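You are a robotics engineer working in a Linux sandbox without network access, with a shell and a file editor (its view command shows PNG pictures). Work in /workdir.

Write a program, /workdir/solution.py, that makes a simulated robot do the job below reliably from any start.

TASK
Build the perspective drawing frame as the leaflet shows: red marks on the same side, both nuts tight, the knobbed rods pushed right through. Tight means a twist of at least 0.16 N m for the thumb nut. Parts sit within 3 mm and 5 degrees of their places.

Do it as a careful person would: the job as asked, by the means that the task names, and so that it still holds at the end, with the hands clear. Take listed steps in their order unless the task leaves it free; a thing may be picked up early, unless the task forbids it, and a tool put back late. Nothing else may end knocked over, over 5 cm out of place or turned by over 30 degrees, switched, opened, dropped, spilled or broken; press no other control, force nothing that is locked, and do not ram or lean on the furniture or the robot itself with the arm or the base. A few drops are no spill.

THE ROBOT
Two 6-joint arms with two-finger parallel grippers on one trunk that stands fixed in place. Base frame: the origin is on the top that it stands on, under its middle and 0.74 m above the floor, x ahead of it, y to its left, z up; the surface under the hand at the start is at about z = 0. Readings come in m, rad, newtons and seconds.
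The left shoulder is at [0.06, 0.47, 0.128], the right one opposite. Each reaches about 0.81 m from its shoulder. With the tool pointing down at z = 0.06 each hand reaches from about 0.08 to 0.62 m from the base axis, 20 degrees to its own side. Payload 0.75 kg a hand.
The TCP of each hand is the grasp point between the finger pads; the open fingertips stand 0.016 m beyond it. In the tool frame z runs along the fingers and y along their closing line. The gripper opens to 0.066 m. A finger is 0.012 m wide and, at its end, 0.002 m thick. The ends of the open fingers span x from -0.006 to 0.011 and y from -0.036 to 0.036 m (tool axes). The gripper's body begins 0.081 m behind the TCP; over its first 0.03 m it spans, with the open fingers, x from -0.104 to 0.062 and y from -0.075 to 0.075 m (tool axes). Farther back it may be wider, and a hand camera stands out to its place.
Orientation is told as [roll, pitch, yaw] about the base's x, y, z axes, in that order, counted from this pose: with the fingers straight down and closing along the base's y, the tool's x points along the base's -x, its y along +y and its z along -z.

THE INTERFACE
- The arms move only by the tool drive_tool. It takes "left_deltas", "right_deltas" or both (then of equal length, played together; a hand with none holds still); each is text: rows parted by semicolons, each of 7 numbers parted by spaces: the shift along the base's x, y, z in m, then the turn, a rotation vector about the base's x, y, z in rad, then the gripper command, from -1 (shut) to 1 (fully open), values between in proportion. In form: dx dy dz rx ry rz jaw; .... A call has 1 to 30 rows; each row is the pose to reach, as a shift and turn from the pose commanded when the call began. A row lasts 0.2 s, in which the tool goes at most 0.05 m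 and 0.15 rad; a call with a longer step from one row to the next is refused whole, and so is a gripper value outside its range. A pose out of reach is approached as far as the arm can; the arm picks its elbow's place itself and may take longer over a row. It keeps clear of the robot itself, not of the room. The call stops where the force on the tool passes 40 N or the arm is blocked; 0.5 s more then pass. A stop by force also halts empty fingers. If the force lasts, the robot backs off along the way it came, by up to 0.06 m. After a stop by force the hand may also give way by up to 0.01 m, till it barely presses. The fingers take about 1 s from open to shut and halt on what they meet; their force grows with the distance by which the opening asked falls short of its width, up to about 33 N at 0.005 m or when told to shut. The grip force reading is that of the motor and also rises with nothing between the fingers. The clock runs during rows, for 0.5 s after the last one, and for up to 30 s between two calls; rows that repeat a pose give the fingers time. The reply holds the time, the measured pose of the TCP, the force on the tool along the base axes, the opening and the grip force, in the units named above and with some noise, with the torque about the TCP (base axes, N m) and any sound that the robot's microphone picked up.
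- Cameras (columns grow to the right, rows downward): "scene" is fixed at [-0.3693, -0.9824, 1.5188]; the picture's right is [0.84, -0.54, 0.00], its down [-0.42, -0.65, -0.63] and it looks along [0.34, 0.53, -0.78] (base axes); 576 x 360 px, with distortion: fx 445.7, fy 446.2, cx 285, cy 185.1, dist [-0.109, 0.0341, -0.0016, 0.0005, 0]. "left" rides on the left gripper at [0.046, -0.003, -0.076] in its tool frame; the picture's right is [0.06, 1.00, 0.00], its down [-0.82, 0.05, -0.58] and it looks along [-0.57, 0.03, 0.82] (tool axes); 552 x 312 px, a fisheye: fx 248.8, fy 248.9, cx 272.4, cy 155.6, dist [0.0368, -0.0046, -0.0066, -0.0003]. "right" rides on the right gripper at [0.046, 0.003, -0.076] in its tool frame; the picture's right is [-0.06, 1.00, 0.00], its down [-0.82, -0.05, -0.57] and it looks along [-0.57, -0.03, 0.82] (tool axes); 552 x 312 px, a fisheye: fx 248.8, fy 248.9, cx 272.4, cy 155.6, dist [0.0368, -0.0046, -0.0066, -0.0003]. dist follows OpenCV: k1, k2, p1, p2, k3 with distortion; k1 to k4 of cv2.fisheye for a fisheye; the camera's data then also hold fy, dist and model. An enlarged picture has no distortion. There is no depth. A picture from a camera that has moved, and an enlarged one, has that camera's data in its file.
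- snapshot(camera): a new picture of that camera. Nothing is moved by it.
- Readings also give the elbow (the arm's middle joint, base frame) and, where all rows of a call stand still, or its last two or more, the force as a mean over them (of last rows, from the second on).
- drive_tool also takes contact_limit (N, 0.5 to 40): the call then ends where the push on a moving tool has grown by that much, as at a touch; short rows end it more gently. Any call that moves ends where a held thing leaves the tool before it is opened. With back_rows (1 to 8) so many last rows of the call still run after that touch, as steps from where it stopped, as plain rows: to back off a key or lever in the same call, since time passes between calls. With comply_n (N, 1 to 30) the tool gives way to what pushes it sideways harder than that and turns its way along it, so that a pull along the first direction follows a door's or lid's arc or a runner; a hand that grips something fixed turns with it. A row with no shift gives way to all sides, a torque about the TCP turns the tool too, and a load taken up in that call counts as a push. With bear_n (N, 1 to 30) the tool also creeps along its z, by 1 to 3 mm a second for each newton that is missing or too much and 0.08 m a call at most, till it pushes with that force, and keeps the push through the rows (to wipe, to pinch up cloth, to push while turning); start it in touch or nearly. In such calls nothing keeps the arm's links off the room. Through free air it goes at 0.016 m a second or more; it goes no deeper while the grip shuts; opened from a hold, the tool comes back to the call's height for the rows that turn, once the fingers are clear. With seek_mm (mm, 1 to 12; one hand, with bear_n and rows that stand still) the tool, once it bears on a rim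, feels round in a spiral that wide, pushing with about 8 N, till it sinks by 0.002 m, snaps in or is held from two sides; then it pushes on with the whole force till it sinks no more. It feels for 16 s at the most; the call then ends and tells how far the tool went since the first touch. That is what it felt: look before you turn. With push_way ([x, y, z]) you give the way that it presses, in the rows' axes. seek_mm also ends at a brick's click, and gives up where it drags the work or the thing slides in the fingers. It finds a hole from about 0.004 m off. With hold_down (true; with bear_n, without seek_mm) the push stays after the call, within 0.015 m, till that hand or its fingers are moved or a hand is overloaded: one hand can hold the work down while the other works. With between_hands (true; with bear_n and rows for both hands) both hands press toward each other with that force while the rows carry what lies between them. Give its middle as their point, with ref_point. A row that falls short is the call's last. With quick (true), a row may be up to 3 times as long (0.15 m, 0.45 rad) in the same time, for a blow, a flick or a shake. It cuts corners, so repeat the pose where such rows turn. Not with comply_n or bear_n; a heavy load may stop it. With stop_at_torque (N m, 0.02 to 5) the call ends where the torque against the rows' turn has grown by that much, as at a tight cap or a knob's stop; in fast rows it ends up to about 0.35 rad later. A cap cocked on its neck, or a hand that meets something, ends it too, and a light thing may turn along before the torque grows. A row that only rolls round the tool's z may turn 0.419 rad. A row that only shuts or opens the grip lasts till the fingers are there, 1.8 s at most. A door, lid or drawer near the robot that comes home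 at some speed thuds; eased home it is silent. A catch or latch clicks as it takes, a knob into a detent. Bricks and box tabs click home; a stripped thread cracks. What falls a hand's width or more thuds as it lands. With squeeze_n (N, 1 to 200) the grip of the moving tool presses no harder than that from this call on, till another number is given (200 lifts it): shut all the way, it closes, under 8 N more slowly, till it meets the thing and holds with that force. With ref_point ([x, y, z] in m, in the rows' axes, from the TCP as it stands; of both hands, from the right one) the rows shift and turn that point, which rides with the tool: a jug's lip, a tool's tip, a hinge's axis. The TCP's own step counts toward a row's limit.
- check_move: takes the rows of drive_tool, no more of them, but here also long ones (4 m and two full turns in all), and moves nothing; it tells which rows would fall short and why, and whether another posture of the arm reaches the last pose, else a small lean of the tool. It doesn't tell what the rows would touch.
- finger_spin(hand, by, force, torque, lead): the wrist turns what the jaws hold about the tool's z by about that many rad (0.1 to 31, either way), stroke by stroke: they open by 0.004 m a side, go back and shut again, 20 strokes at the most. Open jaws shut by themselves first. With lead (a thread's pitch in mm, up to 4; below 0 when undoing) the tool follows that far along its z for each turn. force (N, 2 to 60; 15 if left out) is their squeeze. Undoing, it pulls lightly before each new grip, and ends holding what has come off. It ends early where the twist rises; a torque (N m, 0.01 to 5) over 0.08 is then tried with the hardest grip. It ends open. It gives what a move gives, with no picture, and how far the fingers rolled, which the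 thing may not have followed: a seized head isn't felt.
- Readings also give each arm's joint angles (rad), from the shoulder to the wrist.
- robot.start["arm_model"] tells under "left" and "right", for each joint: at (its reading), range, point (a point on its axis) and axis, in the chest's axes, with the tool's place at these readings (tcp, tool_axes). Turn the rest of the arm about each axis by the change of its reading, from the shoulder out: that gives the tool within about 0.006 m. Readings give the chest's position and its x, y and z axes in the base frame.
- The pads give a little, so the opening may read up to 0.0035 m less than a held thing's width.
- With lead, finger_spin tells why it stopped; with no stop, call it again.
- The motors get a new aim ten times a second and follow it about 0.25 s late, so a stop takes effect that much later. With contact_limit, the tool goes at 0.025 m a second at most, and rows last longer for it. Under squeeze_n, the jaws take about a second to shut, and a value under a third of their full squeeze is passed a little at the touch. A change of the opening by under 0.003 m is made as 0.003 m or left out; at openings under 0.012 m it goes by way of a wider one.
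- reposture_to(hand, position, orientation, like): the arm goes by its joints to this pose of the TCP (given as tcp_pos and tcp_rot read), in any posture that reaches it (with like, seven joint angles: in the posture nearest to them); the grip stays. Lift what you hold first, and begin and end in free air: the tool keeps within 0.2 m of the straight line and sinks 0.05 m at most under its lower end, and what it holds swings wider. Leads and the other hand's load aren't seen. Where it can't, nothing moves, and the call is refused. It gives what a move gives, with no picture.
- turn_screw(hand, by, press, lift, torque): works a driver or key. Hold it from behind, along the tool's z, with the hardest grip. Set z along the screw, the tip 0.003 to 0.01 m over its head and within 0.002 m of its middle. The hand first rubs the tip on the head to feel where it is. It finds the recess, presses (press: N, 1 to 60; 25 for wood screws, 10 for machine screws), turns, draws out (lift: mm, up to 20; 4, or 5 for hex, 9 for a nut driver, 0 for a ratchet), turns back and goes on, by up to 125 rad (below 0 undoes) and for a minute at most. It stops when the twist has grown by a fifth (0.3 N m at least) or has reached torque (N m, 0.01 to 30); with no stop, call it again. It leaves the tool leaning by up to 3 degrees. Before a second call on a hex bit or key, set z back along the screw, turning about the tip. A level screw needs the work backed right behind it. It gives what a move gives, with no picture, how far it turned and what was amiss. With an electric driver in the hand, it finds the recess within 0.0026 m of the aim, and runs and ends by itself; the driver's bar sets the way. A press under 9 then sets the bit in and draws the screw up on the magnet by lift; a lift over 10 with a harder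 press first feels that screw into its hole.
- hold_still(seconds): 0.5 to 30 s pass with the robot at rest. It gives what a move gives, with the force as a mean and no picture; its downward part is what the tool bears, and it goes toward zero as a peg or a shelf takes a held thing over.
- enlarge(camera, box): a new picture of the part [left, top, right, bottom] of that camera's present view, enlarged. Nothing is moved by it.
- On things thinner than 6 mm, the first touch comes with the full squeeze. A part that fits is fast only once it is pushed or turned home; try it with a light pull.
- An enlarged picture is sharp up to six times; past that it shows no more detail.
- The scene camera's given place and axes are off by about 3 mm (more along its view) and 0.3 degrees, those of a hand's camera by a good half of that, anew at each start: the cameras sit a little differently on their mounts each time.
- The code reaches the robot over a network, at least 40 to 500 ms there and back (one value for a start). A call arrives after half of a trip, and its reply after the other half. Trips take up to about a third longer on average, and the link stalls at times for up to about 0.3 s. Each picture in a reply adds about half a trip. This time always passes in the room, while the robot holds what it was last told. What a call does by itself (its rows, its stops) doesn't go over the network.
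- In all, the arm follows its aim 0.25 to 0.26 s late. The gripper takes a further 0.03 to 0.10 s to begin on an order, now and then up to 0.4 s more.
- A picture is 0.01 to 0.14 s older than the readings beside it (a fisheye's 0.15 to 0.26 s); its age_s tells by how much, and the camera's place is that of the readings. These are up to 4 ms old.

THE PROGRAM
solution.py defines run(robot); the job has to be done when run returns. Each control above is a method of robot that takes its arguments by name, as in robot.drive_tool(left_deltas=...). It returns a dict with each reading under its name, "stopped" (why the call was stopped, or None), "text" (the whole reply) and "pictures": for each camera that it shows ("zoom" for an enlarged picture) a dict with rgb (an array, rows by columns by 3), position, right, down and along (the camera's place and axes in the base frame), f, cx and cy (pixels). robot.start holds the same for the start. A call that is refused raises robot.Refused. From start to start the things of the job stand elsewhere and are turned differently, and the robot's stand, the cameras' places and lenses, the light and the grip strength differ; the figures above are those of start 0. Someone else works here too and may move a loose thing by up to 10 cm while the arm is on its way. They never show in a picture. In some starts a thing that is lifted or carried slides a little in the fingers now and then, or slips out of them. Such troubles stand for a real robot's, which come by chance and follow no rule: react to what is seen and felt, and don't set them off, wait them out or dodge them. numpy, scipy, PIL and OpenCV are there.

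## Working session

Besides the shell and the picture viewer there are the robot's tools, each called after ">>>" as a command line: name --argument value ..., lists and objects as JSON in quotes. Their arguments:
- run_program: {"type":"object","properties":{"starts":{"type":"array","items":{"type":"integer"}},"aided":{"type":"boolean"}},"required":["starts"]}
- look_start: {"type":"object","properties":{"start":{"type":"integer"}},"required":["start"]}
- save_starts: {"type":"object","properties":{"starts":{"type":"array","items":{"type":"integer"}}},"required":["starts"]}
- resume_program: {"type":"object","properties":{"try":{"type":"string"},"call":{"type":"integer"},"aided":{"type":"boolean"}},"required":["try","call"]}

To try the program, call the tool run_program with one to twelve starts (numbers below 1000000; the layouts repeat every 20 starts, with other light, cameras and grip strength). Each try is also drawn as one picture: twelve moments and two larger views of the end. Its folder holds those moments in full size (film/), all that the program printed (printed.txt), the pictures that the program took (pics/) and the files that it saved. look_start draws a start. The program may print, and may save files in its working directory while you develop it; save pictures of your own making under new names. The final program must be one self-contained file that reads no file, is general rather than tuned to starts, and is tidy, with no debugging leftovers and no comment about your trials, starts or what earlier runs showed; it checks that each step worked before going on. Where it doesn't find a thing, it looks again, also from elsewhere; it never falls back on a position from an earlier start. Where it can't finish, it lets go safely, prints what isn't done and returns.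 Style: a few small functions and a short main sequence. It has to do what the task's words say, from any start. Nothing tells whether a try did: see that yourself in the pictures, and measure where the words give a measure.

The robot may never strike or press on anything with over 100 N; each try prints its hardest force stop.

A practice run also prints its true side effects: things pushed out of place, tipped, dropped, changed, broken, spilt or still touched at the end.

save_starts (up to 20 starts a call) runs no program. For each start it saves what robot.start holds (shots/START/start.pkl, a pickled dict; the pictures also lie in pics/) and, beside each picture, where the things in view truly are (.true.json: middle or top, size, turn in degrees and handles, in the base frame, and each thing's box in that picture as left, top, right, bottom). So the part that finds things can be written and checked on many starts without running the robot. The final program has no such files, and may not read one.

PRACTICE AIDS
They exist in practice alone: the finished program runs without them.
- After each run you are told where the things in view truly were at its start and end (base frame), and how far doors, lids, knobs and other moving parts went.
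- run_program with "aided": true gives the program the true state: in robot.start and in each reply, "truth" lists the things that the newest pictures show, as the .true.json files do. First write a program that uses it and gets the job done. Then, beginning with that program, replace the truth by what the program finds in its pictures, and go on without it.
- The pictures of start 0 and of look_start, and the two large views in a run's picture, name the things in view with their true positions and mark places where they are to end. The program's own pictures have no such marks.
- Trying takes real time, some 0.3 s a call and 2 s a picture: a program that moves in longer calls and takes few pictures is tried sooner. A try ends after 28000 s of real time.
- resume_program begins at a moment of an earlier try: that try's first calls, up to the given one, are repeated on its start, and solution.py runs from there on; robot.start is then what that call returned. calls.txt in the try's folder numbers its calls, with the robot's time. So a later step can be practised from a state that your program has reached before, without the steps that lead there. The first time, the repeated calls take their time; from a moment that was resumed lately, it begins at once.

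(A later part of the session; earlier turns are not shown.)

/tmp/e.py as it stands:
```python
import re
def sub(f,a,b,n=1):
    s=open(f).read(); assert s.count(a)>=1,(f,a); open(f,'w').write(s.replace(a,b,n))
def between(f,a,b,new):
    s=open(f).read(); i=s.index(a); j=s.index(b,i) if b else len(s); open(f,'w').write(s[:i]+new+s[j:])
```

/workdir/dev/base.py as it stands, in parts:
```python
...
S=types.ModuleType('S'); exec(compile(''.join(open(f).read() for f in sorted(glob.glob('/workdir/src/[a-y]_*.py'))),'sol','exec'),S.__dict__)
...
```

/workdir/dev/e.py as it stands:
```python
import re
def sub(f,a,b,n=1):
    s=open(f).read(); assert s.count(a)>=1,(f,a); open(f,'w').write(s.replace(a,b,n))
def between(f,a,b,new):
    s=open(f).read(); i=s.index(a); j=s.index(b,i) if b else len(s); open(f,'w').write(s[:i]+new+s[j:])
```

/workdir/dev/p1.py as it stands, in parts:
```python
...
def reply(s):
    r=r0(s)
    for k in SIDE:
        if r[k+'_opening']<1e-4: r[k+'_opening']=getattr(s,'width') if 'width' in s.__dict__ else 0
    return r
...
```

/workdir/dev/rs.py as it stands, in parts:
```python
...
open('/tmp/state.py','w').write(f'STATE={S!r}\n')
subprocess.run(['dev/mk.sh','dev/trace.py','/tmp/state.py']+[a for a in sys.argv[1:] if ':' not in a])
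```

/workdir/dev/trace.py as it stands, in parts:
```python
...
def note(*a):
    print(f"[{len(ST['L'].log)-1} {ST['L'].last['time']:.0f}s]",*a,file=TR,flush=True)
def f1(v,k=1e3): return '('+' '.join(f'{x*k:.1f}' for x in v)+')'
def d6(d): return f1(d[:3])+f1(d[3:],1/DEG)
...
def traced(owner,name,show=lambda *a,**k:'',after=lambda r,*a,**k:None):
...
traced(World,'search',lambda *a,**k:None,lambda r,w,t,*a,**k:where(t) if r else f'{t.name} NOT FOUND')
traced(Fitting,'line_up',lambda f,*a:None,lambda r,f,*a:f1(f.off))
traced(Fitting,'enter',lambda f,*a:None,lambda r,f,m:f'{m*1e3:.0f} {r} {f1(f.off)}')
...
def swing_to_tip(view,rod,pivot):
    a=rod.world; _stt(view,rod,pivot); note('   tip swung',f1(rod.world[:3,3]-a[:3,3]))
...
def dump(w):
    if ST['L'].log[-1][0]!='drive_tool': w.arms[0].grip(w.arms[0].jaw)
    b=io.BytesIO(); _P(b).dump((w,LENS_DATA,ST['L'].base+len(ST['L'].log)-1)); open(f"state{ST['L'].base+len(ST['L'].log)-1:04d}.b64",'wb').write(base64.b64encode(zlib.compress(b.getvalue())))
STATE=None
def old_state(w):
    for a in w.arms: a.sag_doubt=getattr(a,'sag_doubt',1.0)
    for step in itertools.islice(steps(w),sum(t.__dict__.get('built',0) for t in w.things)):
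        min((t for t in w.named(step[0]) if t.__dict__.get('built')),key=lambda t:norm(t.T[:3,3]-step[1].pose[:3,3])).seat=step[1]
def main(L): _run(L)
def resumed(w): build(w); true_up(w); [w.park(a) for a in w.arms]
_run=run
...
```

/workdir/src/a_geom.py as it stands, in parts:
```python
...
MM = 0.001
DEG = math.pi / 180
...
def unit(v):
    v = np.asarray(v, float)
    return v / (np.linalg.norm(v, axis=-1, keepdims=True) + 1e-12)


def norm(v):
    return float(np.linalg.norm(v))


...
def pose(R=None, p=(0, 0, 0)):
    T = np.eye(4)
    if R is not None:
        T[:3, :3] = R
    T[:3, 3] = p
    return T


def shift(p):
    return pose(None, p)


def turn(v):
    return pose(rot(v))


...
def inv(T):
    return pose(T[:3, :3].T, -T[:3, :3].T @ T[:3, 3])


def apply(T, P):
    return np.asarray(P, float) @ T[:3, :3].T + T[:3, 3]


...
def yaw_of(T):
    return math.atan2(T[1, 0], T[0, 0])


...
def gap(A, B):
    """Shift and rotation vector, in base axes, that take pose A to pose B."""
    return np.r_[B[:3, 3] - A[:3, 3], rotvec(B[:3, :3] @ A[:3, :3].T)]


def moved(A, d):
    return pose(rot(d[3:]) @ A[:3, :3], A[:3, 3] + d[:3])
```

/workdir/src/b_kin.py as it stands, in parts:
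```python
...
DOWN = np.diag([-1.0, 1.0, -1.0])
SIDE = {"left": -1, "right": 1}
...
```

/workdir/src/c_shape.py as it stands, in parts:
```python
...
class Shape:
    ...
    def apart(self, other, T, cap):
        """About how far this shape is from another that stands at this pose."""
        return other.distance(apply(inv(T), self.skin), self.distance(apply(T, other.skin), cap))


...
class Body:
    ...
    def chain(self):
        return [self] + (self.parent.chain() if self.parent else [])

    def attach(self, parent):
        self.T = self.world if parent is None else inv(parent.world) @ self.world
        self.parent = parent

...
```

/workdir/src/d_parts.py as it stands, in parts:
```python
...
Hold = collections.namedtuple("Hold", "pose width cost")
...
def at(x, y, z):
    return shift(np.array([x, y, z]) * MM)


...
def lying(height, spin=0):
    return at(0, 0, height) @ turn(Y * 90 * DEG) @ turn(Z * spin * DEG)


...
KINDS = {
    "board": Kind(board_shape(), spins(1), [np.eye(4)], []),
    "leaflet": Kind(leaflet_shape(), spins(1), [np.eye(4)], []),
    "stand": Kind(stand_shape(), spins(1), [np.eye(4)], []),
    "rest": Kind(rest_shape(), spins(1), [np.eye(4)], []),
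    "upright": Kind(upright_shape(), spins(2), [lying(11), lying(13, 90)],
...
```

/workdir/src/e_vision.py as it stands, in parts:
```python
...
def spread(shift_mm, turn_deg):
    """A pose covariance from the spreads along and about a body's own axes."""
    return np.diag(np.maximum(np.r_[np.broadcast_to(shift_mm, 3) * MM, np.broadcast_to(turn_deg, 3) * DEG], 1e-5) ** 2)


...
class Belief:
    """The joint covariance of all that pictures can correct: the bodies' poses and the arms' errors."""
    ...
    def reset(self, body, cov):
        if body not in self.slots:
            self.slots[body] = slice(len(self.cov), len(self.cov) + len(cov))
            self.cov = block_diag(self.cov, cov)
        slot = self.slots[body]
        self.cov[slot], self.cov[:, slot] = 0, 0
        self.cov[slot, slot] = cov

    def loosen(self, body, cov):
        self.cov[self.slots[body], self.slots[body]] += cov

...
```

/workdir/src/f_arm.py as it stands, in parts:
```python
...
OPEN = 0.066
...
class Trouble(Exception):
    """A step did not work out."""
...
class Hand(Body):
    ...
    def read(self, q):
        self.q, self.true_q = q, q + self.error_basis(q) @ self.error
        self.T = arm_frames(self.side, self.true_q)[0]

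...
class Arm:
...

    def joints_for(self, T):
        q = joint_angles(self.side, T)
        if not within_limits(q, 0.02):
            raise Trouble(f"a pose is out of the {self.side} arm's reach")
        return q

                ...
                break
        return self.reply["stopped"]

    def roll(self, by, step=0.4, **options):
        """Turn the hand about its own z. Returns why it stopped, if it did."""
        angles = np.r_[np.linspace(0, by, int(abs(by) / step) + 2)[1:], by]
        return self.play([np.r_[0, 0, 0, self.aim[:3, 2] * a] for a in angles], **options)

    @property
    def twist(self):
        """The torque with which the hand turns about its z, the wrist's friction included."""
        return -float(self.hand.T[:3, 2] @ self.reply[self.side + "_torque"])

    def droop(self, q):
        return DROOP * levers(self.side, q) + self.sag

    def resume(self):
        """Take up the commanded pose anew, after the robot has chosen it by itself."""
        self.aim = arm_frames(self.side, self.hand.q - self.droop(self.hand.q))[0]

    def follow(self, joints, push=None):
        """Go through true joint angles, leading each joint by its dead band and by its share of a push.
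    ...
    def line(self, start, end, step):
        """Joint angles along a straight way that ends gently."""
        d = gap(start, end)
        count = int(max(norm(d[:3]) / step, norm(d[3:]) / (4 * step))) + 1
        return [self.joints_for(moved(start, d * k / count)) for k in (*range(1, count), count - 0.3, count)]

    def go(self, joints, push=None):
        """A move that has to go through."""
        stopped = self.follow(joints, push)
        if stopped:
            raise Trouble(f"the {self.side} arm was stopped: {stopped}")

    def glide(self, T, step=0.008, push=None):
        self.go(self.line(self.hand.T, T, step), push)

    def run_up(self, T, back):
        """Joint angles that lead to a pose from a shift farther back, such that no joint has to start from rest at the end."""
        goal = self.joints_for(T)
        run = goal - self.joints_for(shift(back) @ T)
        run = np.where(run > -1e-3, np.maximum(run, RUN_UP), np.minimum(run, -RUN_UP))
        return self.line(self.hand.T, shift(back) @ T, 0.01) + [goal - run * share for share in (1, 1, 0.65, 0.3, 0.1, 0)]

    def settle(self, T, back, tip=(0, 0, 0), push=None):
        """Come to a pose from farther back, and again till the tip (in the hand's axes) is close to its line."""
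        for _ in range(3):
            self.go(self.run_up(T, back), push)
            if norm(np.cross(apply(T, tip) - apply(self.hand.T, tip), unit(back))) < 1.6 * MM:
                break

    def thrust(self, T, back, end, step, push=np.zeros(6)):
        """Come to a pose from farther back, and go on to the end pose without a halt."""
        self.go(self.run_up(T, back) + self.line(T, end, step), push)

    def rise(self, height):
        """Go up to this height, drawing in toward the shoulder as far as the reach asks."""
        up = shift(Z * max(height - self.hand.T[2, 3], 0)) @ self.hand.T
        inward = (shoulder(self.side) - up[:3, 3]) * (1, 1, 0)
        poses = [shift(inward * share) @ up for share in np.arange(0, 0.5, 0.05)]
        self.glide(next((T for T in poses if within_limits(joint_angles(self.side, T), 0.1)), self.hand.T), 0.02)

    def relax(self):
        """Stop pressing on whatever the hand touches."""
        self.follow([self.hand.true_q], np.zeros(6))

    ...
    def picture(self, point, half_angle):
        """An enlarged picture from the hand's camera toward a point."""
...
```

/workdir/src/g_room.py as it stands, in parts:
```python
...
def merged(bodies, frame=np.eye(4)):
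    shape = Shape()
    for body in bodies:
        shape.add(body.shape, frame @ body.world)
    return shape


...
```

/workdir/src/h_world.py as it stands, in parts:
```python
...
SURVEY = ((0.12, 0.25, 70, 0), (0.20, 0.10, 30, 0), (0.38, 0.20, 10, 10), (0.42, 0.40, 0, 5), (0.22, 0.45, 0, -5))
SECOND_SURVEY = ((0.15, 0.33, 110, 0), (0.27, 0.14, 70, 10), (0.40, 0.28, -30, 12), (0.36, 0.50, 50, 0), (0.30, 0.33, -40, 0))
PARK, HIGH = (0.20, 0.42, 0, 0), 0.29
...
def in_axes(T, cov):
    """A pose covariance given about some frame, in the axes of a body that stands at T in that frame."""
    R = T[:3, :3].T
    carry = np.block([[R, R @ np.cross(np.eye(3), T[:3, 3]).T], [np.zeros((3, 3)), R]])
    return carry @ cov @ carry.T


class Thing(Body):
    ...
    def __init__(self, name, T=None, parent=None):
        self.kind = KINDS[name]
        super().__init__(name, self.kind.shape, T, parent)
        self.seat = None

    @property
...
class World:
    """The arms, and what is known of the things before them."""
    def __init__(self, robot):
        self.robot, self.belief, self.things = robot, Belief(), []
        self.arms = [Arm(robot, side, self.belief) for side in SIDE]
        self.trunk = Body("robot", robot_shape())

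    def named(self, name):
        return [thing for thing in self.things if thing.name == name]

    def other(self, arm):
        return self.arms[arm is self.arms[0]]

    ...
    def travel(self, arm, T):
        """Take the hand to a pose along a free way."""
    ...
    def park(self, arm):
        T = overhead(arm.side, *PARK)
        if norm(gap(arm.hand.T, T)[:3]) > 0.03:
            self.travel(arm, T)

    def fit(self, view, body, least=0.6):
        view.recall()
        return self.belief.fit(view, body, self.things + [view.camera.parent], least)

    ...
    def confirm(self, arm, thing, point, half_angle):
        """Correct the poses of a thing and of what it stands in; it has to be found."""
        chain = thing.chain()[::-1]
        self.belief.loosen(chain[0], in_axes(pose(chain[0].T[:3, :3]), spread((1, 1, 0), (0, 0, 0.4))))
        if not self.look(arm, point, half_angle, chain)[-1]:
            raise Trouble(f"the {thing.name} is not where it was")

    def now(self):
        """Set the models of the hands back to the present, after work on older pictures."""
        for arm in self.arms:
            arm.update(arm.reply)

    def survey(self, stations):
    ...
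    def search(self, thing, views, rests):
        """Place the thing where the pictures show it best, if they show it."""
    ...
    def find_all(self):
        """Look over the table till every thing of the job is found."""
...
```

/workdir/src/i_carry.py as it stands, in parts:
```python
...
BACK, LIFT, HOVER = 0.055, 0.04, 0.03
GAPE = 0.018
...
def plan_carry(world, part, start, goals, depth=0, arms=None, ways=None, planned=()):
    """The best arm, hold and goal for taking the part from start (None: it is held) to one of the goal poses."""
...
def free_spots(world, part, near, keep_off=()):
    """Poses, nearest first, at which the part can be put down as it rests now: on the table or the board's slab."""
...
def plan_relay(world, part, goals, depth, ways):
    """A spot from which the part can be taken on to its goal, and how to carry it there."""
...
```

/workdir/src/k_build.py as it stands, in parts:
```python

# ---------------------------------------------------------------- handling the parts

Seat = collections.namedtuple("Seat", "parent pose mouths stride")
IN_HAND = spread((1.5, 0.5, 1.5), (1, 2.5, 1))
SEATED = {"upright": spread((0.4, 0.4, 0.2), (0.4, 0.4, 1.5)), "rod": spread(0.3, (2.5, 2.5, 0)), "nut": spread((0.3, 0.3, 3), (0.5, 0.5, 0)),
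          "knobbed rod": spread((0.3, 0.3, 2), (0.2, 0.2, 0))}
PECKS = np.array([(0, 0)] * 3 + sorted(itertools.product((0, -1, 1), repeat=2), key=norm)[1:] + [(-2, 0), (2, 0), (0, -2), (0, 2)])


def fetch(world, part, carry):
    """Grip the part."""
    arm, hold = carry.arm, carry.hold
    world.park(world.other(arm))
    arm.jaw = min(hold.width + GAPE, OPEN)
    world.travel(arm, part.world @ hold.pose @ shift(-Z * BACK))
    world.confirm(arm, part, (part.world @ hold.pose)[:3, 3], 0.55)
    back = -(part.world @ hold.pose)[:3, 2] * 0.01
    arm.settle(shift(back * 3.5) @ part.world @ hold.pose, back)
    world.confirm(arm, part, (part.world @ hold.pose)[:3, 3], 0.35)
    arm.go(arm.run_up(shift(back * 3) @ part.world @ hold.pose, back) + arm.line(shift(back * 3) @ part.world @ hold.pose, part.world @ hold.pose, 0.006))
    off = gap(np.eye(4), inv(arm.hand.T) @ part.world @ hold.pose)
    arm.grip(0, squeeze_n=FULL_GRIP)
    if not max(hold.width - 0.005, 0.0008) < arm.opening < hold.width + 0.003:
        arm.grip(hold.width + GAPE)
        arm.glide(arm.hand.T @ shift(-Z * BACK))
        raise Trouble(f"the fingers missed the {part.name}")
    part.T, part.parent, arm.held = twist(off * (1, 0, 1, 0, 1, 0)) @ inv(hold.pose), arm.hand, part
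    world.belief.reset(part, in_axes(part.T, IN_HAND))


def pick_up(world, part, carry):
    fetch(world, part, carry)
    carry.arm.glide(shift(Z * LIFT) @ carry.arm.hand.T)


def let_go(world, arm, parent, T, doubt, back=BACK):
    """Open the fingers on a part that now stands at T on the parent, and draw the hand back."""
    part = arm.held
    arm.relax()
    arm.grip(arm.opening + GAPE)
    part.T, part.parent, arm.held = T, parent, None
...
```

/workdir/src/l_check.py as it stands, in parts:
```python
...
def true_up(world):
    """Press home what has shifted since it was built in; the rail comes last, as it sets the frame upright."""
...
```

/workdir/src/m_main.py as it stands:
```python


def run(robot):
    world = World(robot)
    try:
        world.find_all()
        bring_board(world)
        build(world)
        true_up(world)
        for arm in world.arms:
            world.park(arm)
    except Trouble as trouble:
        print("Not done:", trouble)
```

```bash
cd /workdir; python3 - <<'E'
exec(open('/workdir/dev/e.py').read())
sub('src/f_arm.py','''    def settle(self, T, back, tip=(0, 0, 0), push=None):''','''    def settle(self, T, back, tip=(0, 0, 0)):''')
sub('src/f_arm.py','''self.go(self.run_up(T, back), push)
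            if norm''','''self.go(self.run_up(T, back))
            if norm''')
sub('src/f_arm.py','''    @property
    def twist(self):''','''    @property
    def rolled(self):
        return SIDE[self.side] * self.hand.q[5]

    @property
    def twist(self):''')
sub('src/f_arm.py','''    def joints_for(self, T):''','''    @property
    def holding(self):
        return self.held is not None and self.opening > 0.0015

    def joints_for(self, T):''')
sub('src/h_world.py','''        self.seat = None
''','''        self.seat, self.origin = None, None
''')
sub('src/h_world.py','''        self.robot, self.belief, self.things = robot, Belief(), []
''','''        self.robot, self.belief, self.things, self.in_work = robot, Belief(), [], None
''')
open('src/k_build.py','w').write('''

# ---------------------------------------------------------------- handling the parts

Seat = collections.namedtuple("Seat", "parent pose mouths stride")
FULL_GRIP, LIGHT_GRIP = 200, 12
IN_HAND = spread((1.5, 0.5, 1.5), (1, 2.5, 1))
SLID = spread((4, 0.5, 6), (1, 8, 1))
SEATED = {"upright": spread((0.4, 0.4, 0.2), (0.4, 0.4, 1.5)), "rod": spread(0.3, (2.5, 2.5, 0)),
          "knobbed rod": spread((0.3, 0.3, 2), (0.2, 0.2, 0))}
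PECKS = np.array([(0, 0)] * 3 + sorted(itertools.product((0, -1, 1), repeat=2), key=norm)[1:] + [(-2, 0), (2, 0), (0, -2), (0, 2)])


def fetch(world, part, carry):
    """Grip the part."""
    arm, hold, world.in_work = carry.arm, carry.hold, part
    world.park(world.other(arm))
    arm.jaw = min(hold.width + GAPE, OPEN)
    world.travel(arm, part.world @ hold.pose @ shift(-Z * BACK))
    world.confirm(arm, part, (part.world @ hold.pose)[:3, 3], 0.55)
    back = -(part.world @ hold.pose)[:3, 2] * 0.01
    arm.settle(shift(back * 3.5) @ part.world @ hold.pose, back)
    world.confirm(arm, part, (part.world @ hold.pose)[:3, 3], 0.35)
    end = part.world @ hold.pose
    arm.go(arm.run_up(shift(back * 3) @ end, back) + arm.line(shift(back * 3) @ end, end, 0.006))
    off = gap(np.eye(4), inv(arm.hand.T) @ part.world @ hold.pose)
    arm.grip(0, squeeze_n=FULL_GRIP)
    if not max(hold.width - 0.005, 0.0015) < arm.opening < hold.width + 0.003:
        arm.grip(hold.width + GAPE)
        arm.glide(arm.hand.T @ shift(-Z * BACK))
        raise Trouble(f"the fingers missed the {part.name}")
    part.origin = (part.parent, part.T)
    part.T, part.parent, arm.held = twist(off * (1, 0, 1, 0, 1, 0)) @ inv(hold.pose), arm.hand, part
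    world.belief.reset(part, in_axes(part.T, IN_HAND))


def pick_up(world, part, carry):
    fetch(world, part, carry)
    carry.arm.glide(shift(Z * LIFT) @ carry.arm.hand.T)


def let_go(world, arm, parent, T, doubt, back=BACK):
    """Open the fingers on a part that now stands at T on the parent, and draw the hand back."""
    part = arm.held
    arm.relax()
    arm.grip(arm.opening + GAPE)
    part.T, part.parent, arm.held = T, parent, None
    world.belief.reset(part, doubt)
    arm.glide(arm.hand.T @ shift(-Z * back))


def look_at_held(world, view, part, loose):
    """Correct the pose of a part in the fingers, also if it has slid; tells whether it was seen."""
    for doubt in (IN_HAND * loose, SLID):
        world.belief.loosen(part, in_axes(part.T, doubt))
        if world.fit(view, part).share >= 0.6:
            return True
    world.belief.reset(part, in_axes(part.T, IN_HAND))
    return False


def put_down(world, arm, goal):
    """Stand the held part on a flat top."""
    part = arm.held
    world.travel(arm, shift(Z * LIFT) @ goal @ inv(part.T))
    view = arm.picture(goal[:3, 3], 0.6)
    world.fit(view, world.named("board")[0])
    look_at_held(world, view, part, 1.0)
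    end = goal @ inv(part.T)
    arm.settle(shift(Z * 0.008) @ end, Z * 0.01)
    arm.glide(shift(-Z * 0.001) @ end, 0.003, push=np.r_[-2 * Z, 0, 0, 0])
    spot = shift((part.world[:3, 3] - goal[:3, 3]) * (1, 1, 0)) @ goal
    let_go(world, arm, None, spot, in_axes(pose(spot[:3, :3]), spread((2, 2, 0), (0, 0, 2))))


def carry_to(world, part, carry, goals):
    """Take the part to one of the goal poses on a flat top."""
    pick_up(world, part, carry)
    put_down(world, carry.arm, goals[carry.goal])


def set_aside(world, part, planned):
    """Move a loose part to where planned bodies neither touch it nor wall it in; tells whether it was moved."""
    def safe(T):
        return merged(planned).apart(part.shape, T, 0.02) > 0.016 and plan_carry(world, part, T, [T], planned=planned).cost < 5

    if safe(part.world):
        return False
    for spots in itertools.islice(free_spots(world, part, part.middle, planned), 80):
        spots = [spot @ twin for spot in spots if safe(spot) for twin in part.kind.twins[:1 if spot[2, 2] < 0.9 else None]]
        carry = spots and plan_carry(world, part, part.world, spots)
        if carry and carry.cost < 6:
            carry_to(world, part, carry, spots)
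            return True
    return False


class Fitting:
    """A held part on its way into its seat, along its own z."""

    def __init__(self, world, arm, part, seat, twin):
        self.world, self.arm, self.part, self.seat, self.twin = world, arm, part, seat, twin
        self.tip = Z * part.shape.skin[:, 2].min()
        self.slack = 3.5 * MM if part.name == "knobbed rod" else 1.5 * MM

    @property
    def goal(self):
        return self.seat.parent.world @ self.seat.pose @ self.twin

    @property
    def axis(self):
        return self.goal[:3, 2]

    @property
    def off(self):
        """Where the part's tip is, from where it is to end."""
        return apply(inv(self.goal) @ self.part.world, self.tip) - self.tip

    def hand_at(self, short, aside=(0, 0)):
        return self.goal @ shift((*aside, short)) @ inv(self.part.T)

    def push(self, force):
        return np.r_[-force * self.axis, 0, 0, 0]

    def look(self, half_angle, loose):
        """Correct the poses of the part and its seat; tells whether both were seen."""
        eye, grip = self.arm.camera.world[:3, 3], self.arm.hand.T[:3, 3]
        mouth = apply(self.goal, self.tip + Z * self.seat.mouths[0])
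        view = self.arm.picture(eye + unit(mouth - eye) + unit(grip - eye) * (half_angle > 0.4), half_angle)
        marks = self.seat.parent.chain()[::-1] + [t for t in self.world.things if t.built and t.name in ("upright", "rail")]
        found = [self.world.fit(view, mark).share >= 0.6 for mark in dict.fromkeys(marks) if mark is not self.part]
        if "rod" in self.part.name and self.off[2] > self.seat.mouths[0]:
            look_at_held(self.world, view, self.part, loose)
            swing_to_tip(view, self.part, grip)
        return look_at_held(self.world, view, self.part, loose) and any(found)

    def line_up(self, mouth):
        """Bring the part just before a mouth of its seat."""
        guided = mouth < self.seat.mouths[0]
        self.arm.settle(self.hand_at(mouth + 0.001 + 2 * self.slack), self.axis * 0.009, apply(self.part.T, self.tip) * (not guided))

    def enter(self, mouth):
        """Peck at a mouth and round it, till the part goes in."""
        if self.off[2] > mouth + 2 * HOVER:
            self.arm.glide(self.hand_at(mouth + HOVER))
            self.look(0.6, 1.0)
        for count, aside in enumerate(PECKS * self.seat.stride):
            for half_angle, loose in ((0.6, 0.3), (0.3, 0.05)) if count % 4 == 0 else ((0.35, 0.5),):
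                self.line_up(mouth)
                self.look(half_angle, loose)
            start, end = self.hand_at(mouth + 2 * self.slack, aside), self.hand_at(mouth - 0.0035 - self.slack, aside)
            self.arm.thrust(start, self.axis * 0.009, end, 0.002)
            if self.off[2] < mouth - 0.0005 - self.slack:
                return True
        return False

    def wiggle(self, force, radius):
        """Circle under a push, so that the part frees itself where it has caught."""
        short, turns = self.off[2], np.linspace(0, 1, 24)
        ring = radius * np.minimum(4 * turns, 1)[:, None] * np.column_stack([np.cos(4.5 * math.pi * turns), np.sin(4.5 * math.pi * turns)])
        self.arm.go([self.arm.joints_for(self.hand_at(short, aside)) for aside in [*ring, ring[-1] / 2, (0, 0)]], self.push(force))

    def press_home(self):
        for force, radius in ((3, 0), (6, 0.003), (6, 0.006), (9, 0.006), (9, 0.003), (12, 0)):
            self.arm.glide(self.hand_at(0), 0.005, push=self.push(force))
            if self.off[2] > self.slack and radius:
                self.look(0.6, 1.0)
            if self.off[2] < self.slack:
                break
            if radius:
                self.wiggle(force - 1, radius)
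        self.arm.relax()
        self.look(0.6, 1.0)
        return abs(self.off[2]) < self.slack + 0.001

    def finish(self):
        """Slide the part the rest of the way and let go; if it does not get home, draw it out again."""
        if not (all(self.enter(mouth) for mouth in self.seat.mouths if mouth < self.off[2]) and self.press_home()):
            raise Trouble(f"the {self.part.name} does not go into its seat")
        let_go(self.world, self.arm, self.seat.parent, self.seat.pose, SEATED.get(self.part.name, spread(0.4, 1)))
        note('SEATED', self.part.name, self.world.look(self.arm, apply(self.goal, Z * self.seat.mouths[0] + self.tip), 0.6, self.part.chain()[::-1]), d6(gap(self.seat.pose, self.part.T)))

    def back_out(self):
        """Draw the part out of its seat."""
        self.arm.relax()
        self.arm.glide(shift(self.axis * max(self.seat.mouths[0] + HOVER - self.off[2], 0)) @ self.arm.hand.T, push=self.push(0))


# ---------------------------------------------------------------- the thumb nuts

WRIST_ROLL, PITCH, THREAD = 2.8, 1 * MM, 6.8 * MM
TIGHT, WRIST_FRICTION, MARGIN = 0.16, 0.12, 0.06


def leave_nut(fitting, height, back=0.02):
    """Let go of the nut, which stands this high over its seat."""
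    T, doubt = fitting.seat.pose @ shift(Z * height), spread((0.3, 0.3, 1), (0.5, 0.5, 0))
    let_go(fitting.world, fitting.arm, fitting.seat.parent, T, doubt, back)


def grip_nut(fitting, roll, squeeze):
    """Roll the wrist and take a new grip on the nut, which is on its stud."""
    arm, nut = fitting.arm, fitting.part
    arm.roll(roll)
    fitting.world.confirm(arm, nut, nut.middle, 0.4)
    heading = turn(Z * (yaw_of(inv(nut.world) @ arm.hand.T) - math.pi))
    arm.settle(nut.world @ at(0, 0, 20) @ heading @ pose(DOWN), fitting.axis * 0.012)
    arm.grip(0, squeeze_n=squeeze)
    nut.attach(arm.hand)
    arm.held = nut
    arm.glide(shift(-Z * PITCH) @ arm.hand.T, push=fitting.push(1))


def tighten(arm):
    """Turn on in small steps till the twist is ample or the knurl starts to slip; tells whether the nut is tight."""
    felt, narrowest = [0, 0, 0], arm.opening
    while len(felt) < 45 and felt[-3] < TIGHT + WRIST_FRICTION + MARGIN and arm.opening < narrowest + 0.45 * MM:
        if arm.roll(0.035):
            break
        felt, narrowest = sorted(felt + [arm.twist]), min(narrowest, arm.opening)
        note('      tw %.2f' % arm.twist, 'q6 %.1f' % (arm.hand.q[5] / DEG), arm.reply.get('sound'), arm.opening)
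    return felt[-3] > TIGHT + WRIST_FRICTION


def run_down(fitting, height):
    """Spin the held nut down with a light grip, and tighten it with the full one on the same flats of its knurl."""
    arm = fitting.arm
    for _ in range(14):
        first = arm.rolled
        seated = arm.roll(WRIST_ROLL - first, 0.25, stop_at_torque=0.05)
        height = max(height - (arm.rolled - first) / (2 * math.pi) * PITCH, 0)
        note('   stroke', f1(fitting.off), 'op', arm.opening, 'tw %.2f' % arm.twist, 'height %.1f' % (height * 1e3), seated)
        leave_nut(fitting, height)
        if seated:
            grip_nut(fitting, -math.pi * (arm.rolled > 0.5), FULL_GRIP)
            if tighten(arm):
                if height > 2.5 * MM:
                    note('TIGHT TOO HIGH')
                return leave_nut(fitting, 0, BACK)
            leave_nut(fitting, height)
        grip_nut(fitting, -WRIST_ROLL - arm.rolled, LIGHT_GRIP)
    leave_nut(fitting, height, BACK)
    raise Trouble("a nut does not get tight")


def screw_on(fitting):
    """Set the held nut on its stud and screw it down."""
    mouth = fitting.seat.mouths[0]
    for half_angle in (0.6, 0.3):
        fitting.line_up(mouth)
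        fitting.look(half_angle, 0.1)
    fitting.arm.thrust(fitting.hand_at(mouth + 0.003), fitting.axis * 0.009, fitting.hand_at(mouth - 0.005), 0.002)
    fitting.arm.grip(0, squeeze_n=LIGHT_GRIP)
    run_down(fitting, THREAD)


# ---------------------------------------------------------------- building

def seat_poses(part, seat):
    return [seat.parent.world @ seat.pose @ twin for twin in part.kind.twins]


def held_plan(world, arm, seat):
    """How the part can be brought to the seat as it is held."""
    held = Hold(inv(arm.held.T), arm.opening + 0.002, 0)
    return plan_carry(world, arm.held, None, seat_poses(arm.held, seat), seat.mouths[0], [arm], [held])


def fit_in(world, arm, seat):
    """Put the held part into the seat."""
    part, carry = arm.held, held_plan(world, arm, seat)
    if carry.arm is None:
        raise Trouble(f"the {part.name} cannot be brought to its seat as it is held")
    fitting = Fitting(world, arm, part, seat, part.kind.twins[carry.goal])
    if part.name == "nut":
        fitting.twin = turn(Z * (SIDE[arm.side] * arm.joints_for(fitting.hand_at(0))[5] + WRIST_ROLL)) @ fitting.twin
    world.travel(arm, fitting.hand_at(seat.mouths[0] + HOVER))
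    if not fitting.look(0.6, 1.0):
        raise Trouble(f"the {part.name} or its seat cannot be seen")
    try:
        screw_on(fitting) if part.name == "nut" else fitting.finish()
    except Trouble:
        if arm.holding and part.name == "nut":
            leave_nut(fitting, THREAD / 2, BACK)
        elif arm.holding:
            fitting.back_out()
        raise


def push_home(world, part, seat, ways=None):
    """Take a new grip on a part that is on its way into its seat, and finish."""
    short = norm(part.T[:3, 3] - seat.pose[:3, 3])
    carry = plan_carry(world, part, part.world, seat_poses(part, seat)[:1], short, ways=ways)
    if carry.arm is None:
        raise Trouble(f"the {part.name} cannot be gripped to push it home")
    fetch(world, part, carry)
    fitting = Fitting(world, carry.arm, part, seat, np.eye(4))
    try:
        run_down(fitting, short) if part.name == "nut" else fitting.finish()
    except Trouble:
        if carry.arm.holding:
            let_go(world, carry.arm, seat.parent, inv(seat.parent.world) @ part.world, spread(2, 1))
        raise


def best_carry(world, parts, seat, ways):
    plans = [(plan_carry(world, part, part.world, seat_poses(part, seat), seat.mouths[0], ways=ways), part) for part in parts]
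    return min(plans, key=lambda plan: plan[0].cost)


def take_one(world, parts, seats, ways):
    """Pick up the part that is best placed for one of the seats; if none is, move one to a better spot first."""
    for _ in range(3):
        for seat in seats:
            carry, part = best_carry(world, parts, seat, ways)
            if carry.arm:
                pick_up(world, part, carry)
                return carry.arm
        relays = [(plan_relay(world, part, seat_poses(part, seats[0]), seats[0].mouths[0], ways), part) for part in parts]
        (_, carry, spots), part = min(relays, key=lambda relay: relay[0][0])
        if not carry:
            break
        carry_to(world, part, carry, spots)
    raise Trouble(f"no way is found to bring a {parts[0].name} to its seat")


def install(world, name, *seats):
    """Build in one part of this name, from whatever state an earlier attempt has left. A second seat lies halfway in."""
    parts, home = [part for part in world.named(name) if not part.built], seats[0]
    ways = [hold for hold in KINDS[name].holds if name != "nut" or hold.pose[2, 2] < -0.999]
    part, seat = next((part for part in parts if part.parent is home.parent), None), None
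    if part is None:
        arm = next((arm for arm in world.arms if arm.held), None) or take_one(world, parts, seats, ways)
        part, seat = arm.held, next((seat for seat in seats if held_plan(world, arm, seat).arm), home)
        fit_in(world, arm, seat)
    if seat is not home:
        push_home(world, part, home, ways)
    part.seat = home


def steps(world):
    """The leaflet's steps: the name of a part, its seat, and a seat halfway in for a part that may need a new grip there."""
    board, post = world.named("board")[0], world.named("post")[0]
    for x in (91, -91):
        yield "upright", Seat(board, at(x, 65, 37), [24 * MM], 0.6 * MM)
    for x in (40, 0, -40):
        yield "rod", Seat(board, at(x, 75, 13), [24 * MM], 1.5 * MM)
    yield "rail", Seat(board, at(0, 69, 157), [24 * MM], 1.5 * MM)
    for upright in sorted(world.named("upright"), key=lambda upright: -upright.T[0, 3]):
        yield "nut", Seat(upright, at(0, 0, 136), [8.5 * MM], 0.8 * MM)
    for z in (77, 117):
        yield ("knobbed rod", Seat(board, at(-110, 65, 0) @ lying(z), [212 * MM, 30 * MM], 1.6 * MM),
               Seat(board, at(-8, 65, 0) @ lying(z), [110 * MM], 1.6 * MM))
    yield "post", Seat(board, at(0, -75, 25), [14 * MM], 0.6 * MM)
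    yield "peep sight", Seat(post, at(0, 0, 31), [16 * MM], 0.6 * MM)
''')
open('src/m_main.py','w').write('''

# ---------------------------------------------------------------- when something goes wrong

def put_back(world, arm):
    """Return the held part to where it was taken from."""
    parent, T = arm.held.origin
    if parent and parent.name == "stand":
        fit_in(world, arm, Seat(parent, T, [30 * MM - apply(T, arm.held.shape.skin)[:, 2].min()], 1 * MM))
    else:
        put_down(world, arm, parent.world @ T if parent else T)


def still_there(world, thing, views):
    """Whether the pictures show the thing about where it was."""
    world.belief.loosen(thing, in_axes(pose(thing.world[:3, :3]), spread((2, 2, 0), (0, 0, 1))))
    fits = [world.fit(view, thing, 0.7) for view in views]
    world.now()
    return any(fit.seen * (fit.share - 0.62) > 2 for fit in fits)


def look_again(world):
    """Look the table over anew, and search for what is no longer where it was."""
    doubted, views = [thing for thing in world.things if thing.parent is None or thing is world.in_work], []
    for stations in (SURVEY, SECOND_SURVEY):
        views += world.survey(stations)
        doubted = [thing for thing in doubted if not still_there(world, thing, views)]
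        for thing in list(doubted):
            rests = [shift(Z * height) @ rest for rest in thing.kind.rests for height in (0, 25 * MM)[:1 + bool(thing.kind.holds)]]
            if not thing.built and world.search(thing, views, rests):
                doubted.remove(thing)
        if all(thing.built or thing.name == "leaflet" for thing in doubted):
            return
    raise Trouble("lost: " + ", ".join(thing.name for thing in doubted))


def recover(world, keep):
    """Get ready for a new attempt, with the part still in the hand if it is to be kept."""
    for arm in world.arms:
        if arm.held and not arm.holding:
            arm.held.parent, arm.held.T = arm.held.origin
            world.belief.reset(arm.held, spread(2, 2))
            arm.held = None
        if arm.held and keep:
            return
        if arm.held:
            put_back(world, arm)
        arm.rise(HIGH)
    look_again(world)


def persist(world, action, *args):
    """Do an action, with a few new attempts if it fails."""
    for attempt in range(4):
        try:
            return action(world, *args)
        except Trouble:
            recover(world, keep=action is install and attempt % 2 == 0)
    action(world, *args)


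def withdraw(world):
    """Leave the hands empty and clear of the work."""
    for arm in world.arms:
        try:
            if arm.holding:
                put_back(world, arm)
            arm.jaw = OPEN
            world.park(arm)
        except Trouble as trouble:
            print("The hand is not clear:", trouble)


def build(world):
    for step in itertools.islice(steps(world), sum(thing.built for thing in world.things), None):
        persist(world, install, *step)


def run(robot):
    world = World(robot)
    try:
        world.find_all()
        persist(world, bring_board)
        build(world)
        persist(world, true_up)
    except Trouble as trouble:
        print("Not done:", trouble)
    withdraw(world)
''')
sub('dev/trace.py',"def resumed(w): build(w); true_up(w); [w.park(a) for a in w.arms]","def resumed(w): build(w); persist(w,true_up); withdraw(w)")
sub('dev/trace.py',"def old_state(w):\n","def old_state(w):\n    w.in_work=getattr(w,'in_work',None)\n")
sub('dev/trace.py',"traced(Fitting,'line_up'","traced(None,'recover',lambda w,keep:f'keep={keep}')\ntraced(None,'bring_board')\ntraced(None,'true_up',lambda w:dump(w) or '=====')\ntraced(None,'push_home',lambda w,p,*a:p.name)\ntraced(None,'still_there',lambda *a:None,lambda r,w,t,v:None if r else t.name+' GONE')\ntraced(Fitting,'line_up'")
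E
dev/mk.sh dev/trace.py; cd dev; cat p1.py mock.py | head -70
```

```text
from tw import *
import traceback
S.DROOP[:]=0; S.dead_band=lambda s,q:np.zeros(6); S.STIFFNESS[:]=1e9
S.World.look=lambda self,arm,p,h,b:[True]*len(b)
S.note=S.f1=S.d6=lambda *a:None
f0=S.fetch; out=[]
def tilt(h): return round(math.copysign(angle(h.pose[:3,2],-Z),-h.pose[2,0])/DEG)
def fetch(W,part,c):
    W.robot.width=c.hold.width-0.002; out.append(f'{part.name[:3]}:{c.arm.side[0]}{tilt(c.hold)}/{c.cost:.1f}'); f0(W,part,c)
S.fetch=fetch
p0=S.put_down
def put_down(W,arm,goal): out.append(f'>({goal[0,3]*1e3:.0f},{goal[1,3]*1e3:.0f},{goal[2,3]*1e3:.0f})'); p0(W,arm,goal)
S.put_down=put_down
r0=Mock.reply
def reply(s):
    r=r0(s)
    for k in SIDE:
        if r[k+'_opening']<1e-4: r[k+'_opening']=getattr(s,'width') if 'width' in s.__dict__ else 0
    return r
Mock.reply=reply
for s in map(int,sys.argv[1:]):
    W=true_world(s); out.clear(); t0=time.time()
    try:
        S.bring_board(W); b=W.named('board')[0].T; out.append(f'B({b[0,3]*1e3:.0f},{b[1,3]*1e3:.0f},{yaw_of(b)/DEG:.0f}) {time.time()-t0:.0f}s'); S.build(W)
    except S.Trouble as e: out.append('TROUBLE '+str(e))
    except Exception: traceback.print_exc()
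    print(s,' '.join(out),f'| {time.time()-t0:.0f}s sim {W.robot.time:.0f}',flush=True)
"""Kinematic stand-in for the robot: checks reach and code only."""
from base import *
import pickle,json,copy
class Mock:
    class Refused(Exception): pass
    def __init__(s,start):
        s.start=pickle.load(open(f'/workdir/shots/{start}/start.pkl','rb'))
        s.start['truth']=json.load(open(f'/workdir/shots/{start}/pics/000_scene.true.json'))['things']
        s.T={k:read_pose(s.start,k) for k in SIDE}; s.q={k:read_joints(s.start,k) for k in SIDE}; s.jaw={k:OPEN for k in SIDE}; s.time=0; s.calls=0; s.shots=0
        s.mount={k:inv(s.T[k])@camera_pose(s.start['pictures'][k]) for k in SIDE}
    def reply(s):
        r=dict(stopped=None,text='',pictures={},time=s.time); s.calls+=1
        for k in SIDE:
            r[k+'_tcp_pos']=s.T[k][:3,3]; r[k+'_tcp_rot']=Rotation.from_matrix(s.T[k][:3,:3]@DOWN).as_euler('xyz'); r[k+'_joint angles']=np.insert(s.q[k],2,0)
            r[k+'_opening']=s.jaw[k]; r[k+'_force']=[0,0,0]; r[k+'_torque']=[0,0,0]; r[k+'_grasp_force']=0
        return r
    def drive_tool(s,**kw):
        for k in SIDE:
            if k+'_deltas' in kw:
                rows=np.array([[float(x) for x in r.split()] for r in kw[k+'_deltas'].split(';')]); T0=s.T[k]
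                for r in rows:
                    T=moved(T0,r[:6]); q=joint_angles(k,T)
                    if np.isnan(q).any() or (q<JOINT_LOW).any() or (q>JOINT_HIGH).any() or np.abs(q-s.q[k]).max()>0.5: print('MOCK bad row',k,T[:3,3]*1e3,q,s.q[k])
                    if not np.isnan(q).any(): s.q[k]=q
                    s.T[k]=T
                s.jaw[k]=(rows[-1,6]+1)/2*OPEN
        s.time+=0.2*len(rows)+0.7
        return s.reply()
    def enlarge(s,camera,box):
        s.shots+=1
        C=s.T[camera]@s.mount[camera] if camera in SIDE else camera_pose(s.start['pictures']['scene'])
        return dict(pictures=dict(zoom=dict(rgb=np.zeros((64,64,3),np.uint8),f=50,cx=32,cy=32,position=C[:3,3],right=C[:3,0],down=C[:3,1],along=C[:3,2])))
    def __getattr__(s,n): return lambda **kw:s.reply()
if __name__=='__main__':
    import os; os.chdir('/tmp'); G={}; exec(compile(open('/workdir/solution.py').read(),'/workdir/solution.py','exec'),G); m=Mock(int(sys.argv[1])); G['run'](m); print(m.time,m.calls,m.shots)
```

```bash
cd /workdir/dev; python3 - <<'E'
exec(open('/workdir/dev/e.py').read())
sub('p1.py',"f0=S.fetch;","S.run_down=lambda f,h:S.leave_nut(f,0,S.BACK); S.look_at_held=lambda *a:True; S.Fitting.look=lambda *a:True; S.World.fit=lambda *a:type('F',(),dict(share=1,seen=100)); S.persist=lambda w,a,*k:a(w,*k)\nf0=S.fetch;")
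sub('p1.py',"S.build(W)","S.build(W); S.true_up(W); S.withdraw(W)")
E
cat tw.py base.py | head -30; OMP_NUM_THREADS=1 timeout 500 python3 p1.py 11
```

```text
"""A world set up from the truth, with the kinematic mock."""
from mock import *
import json
def true_world(s):
    m=Mock(s); W=World(m); tr=m.start['truth']
    for t in tr:
        n=next((k for k in ('board','stand','rest','rail','leaflet','nut','post') if k in t['name']),None)
        if not n: continue
        T=flat(*t['centre'][:2],t['yaw']*DEG)
        if n=='post': T=T@at(0,0,14) if t['tilt']<45 else T@at(-16.5,0,0)@(lying(8,90) if t['foot_top_z'][1]<0.019 else lying(11))
        b=Thing(n,T); W.things.append(b); W.belief.reset(b,ON_TOP)
        for k,P in STOCK.get(n,[]): p=Thing(k,P,b); W.things.append(p); W.belief.reset(p,SLACK[k])
    for a in W.arms: a.glide(overhead(a.side,*PARK),0.02)
    return W
import sys,types,glob,time; sys.path.insert(0,'/workdir/dev')
from util import *; from draw import *
S=types.ModuleType('S'); exec(compile(''.join(open(f).read() for f in sorted(glob.glob('/workdir/src/[a-y]_*.py'))),'sol','exec'),S.__dict__)
globals().update({k:v for k,v in S.__dict__.items() if not k.startswith('__')})
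np.set_printoptions(precision=2,suppress=True,linewidth=200)
U=np.r_[[MM]*3,[DEG]*3]
def dims(D,keys,items,free,reaches=(8,6,4,3,2,2),prior=0.1):
    """items: (view, body, make_shape(D), others, setup); free: {body: cov}"""
    bodies=list(free); first=[b.T for b in bodies]; n=len(keys); N=n+6*len(bodies)
    for reach in reaches:
        H=np.zeros((N,N)); g=np.zeros(N); shares=[]
        for v,body,mk,others,setup in items:
            if setup: setup()
            sh=body.shape=mk(D); t=edge_points(v,body,others)
            if not len(t): continue
            pts,px,nrm,d=image_edges(v,body,t)
11 B(215,36,-95) 1s upr:l16/0.5 upr:l0/0.0 rod:l8/0.1 rod:l0/0.0 rod:l0/0.0 rai:r-12/2.4 nut:r0/2.1 nut:r30/5.9 >(170,0,25) nut:l0/2.1 kno:r-45/2.3 kno:r-45/2.2 pos:l0/0.0 pee:l16/0.8 | 33s sim 692
```

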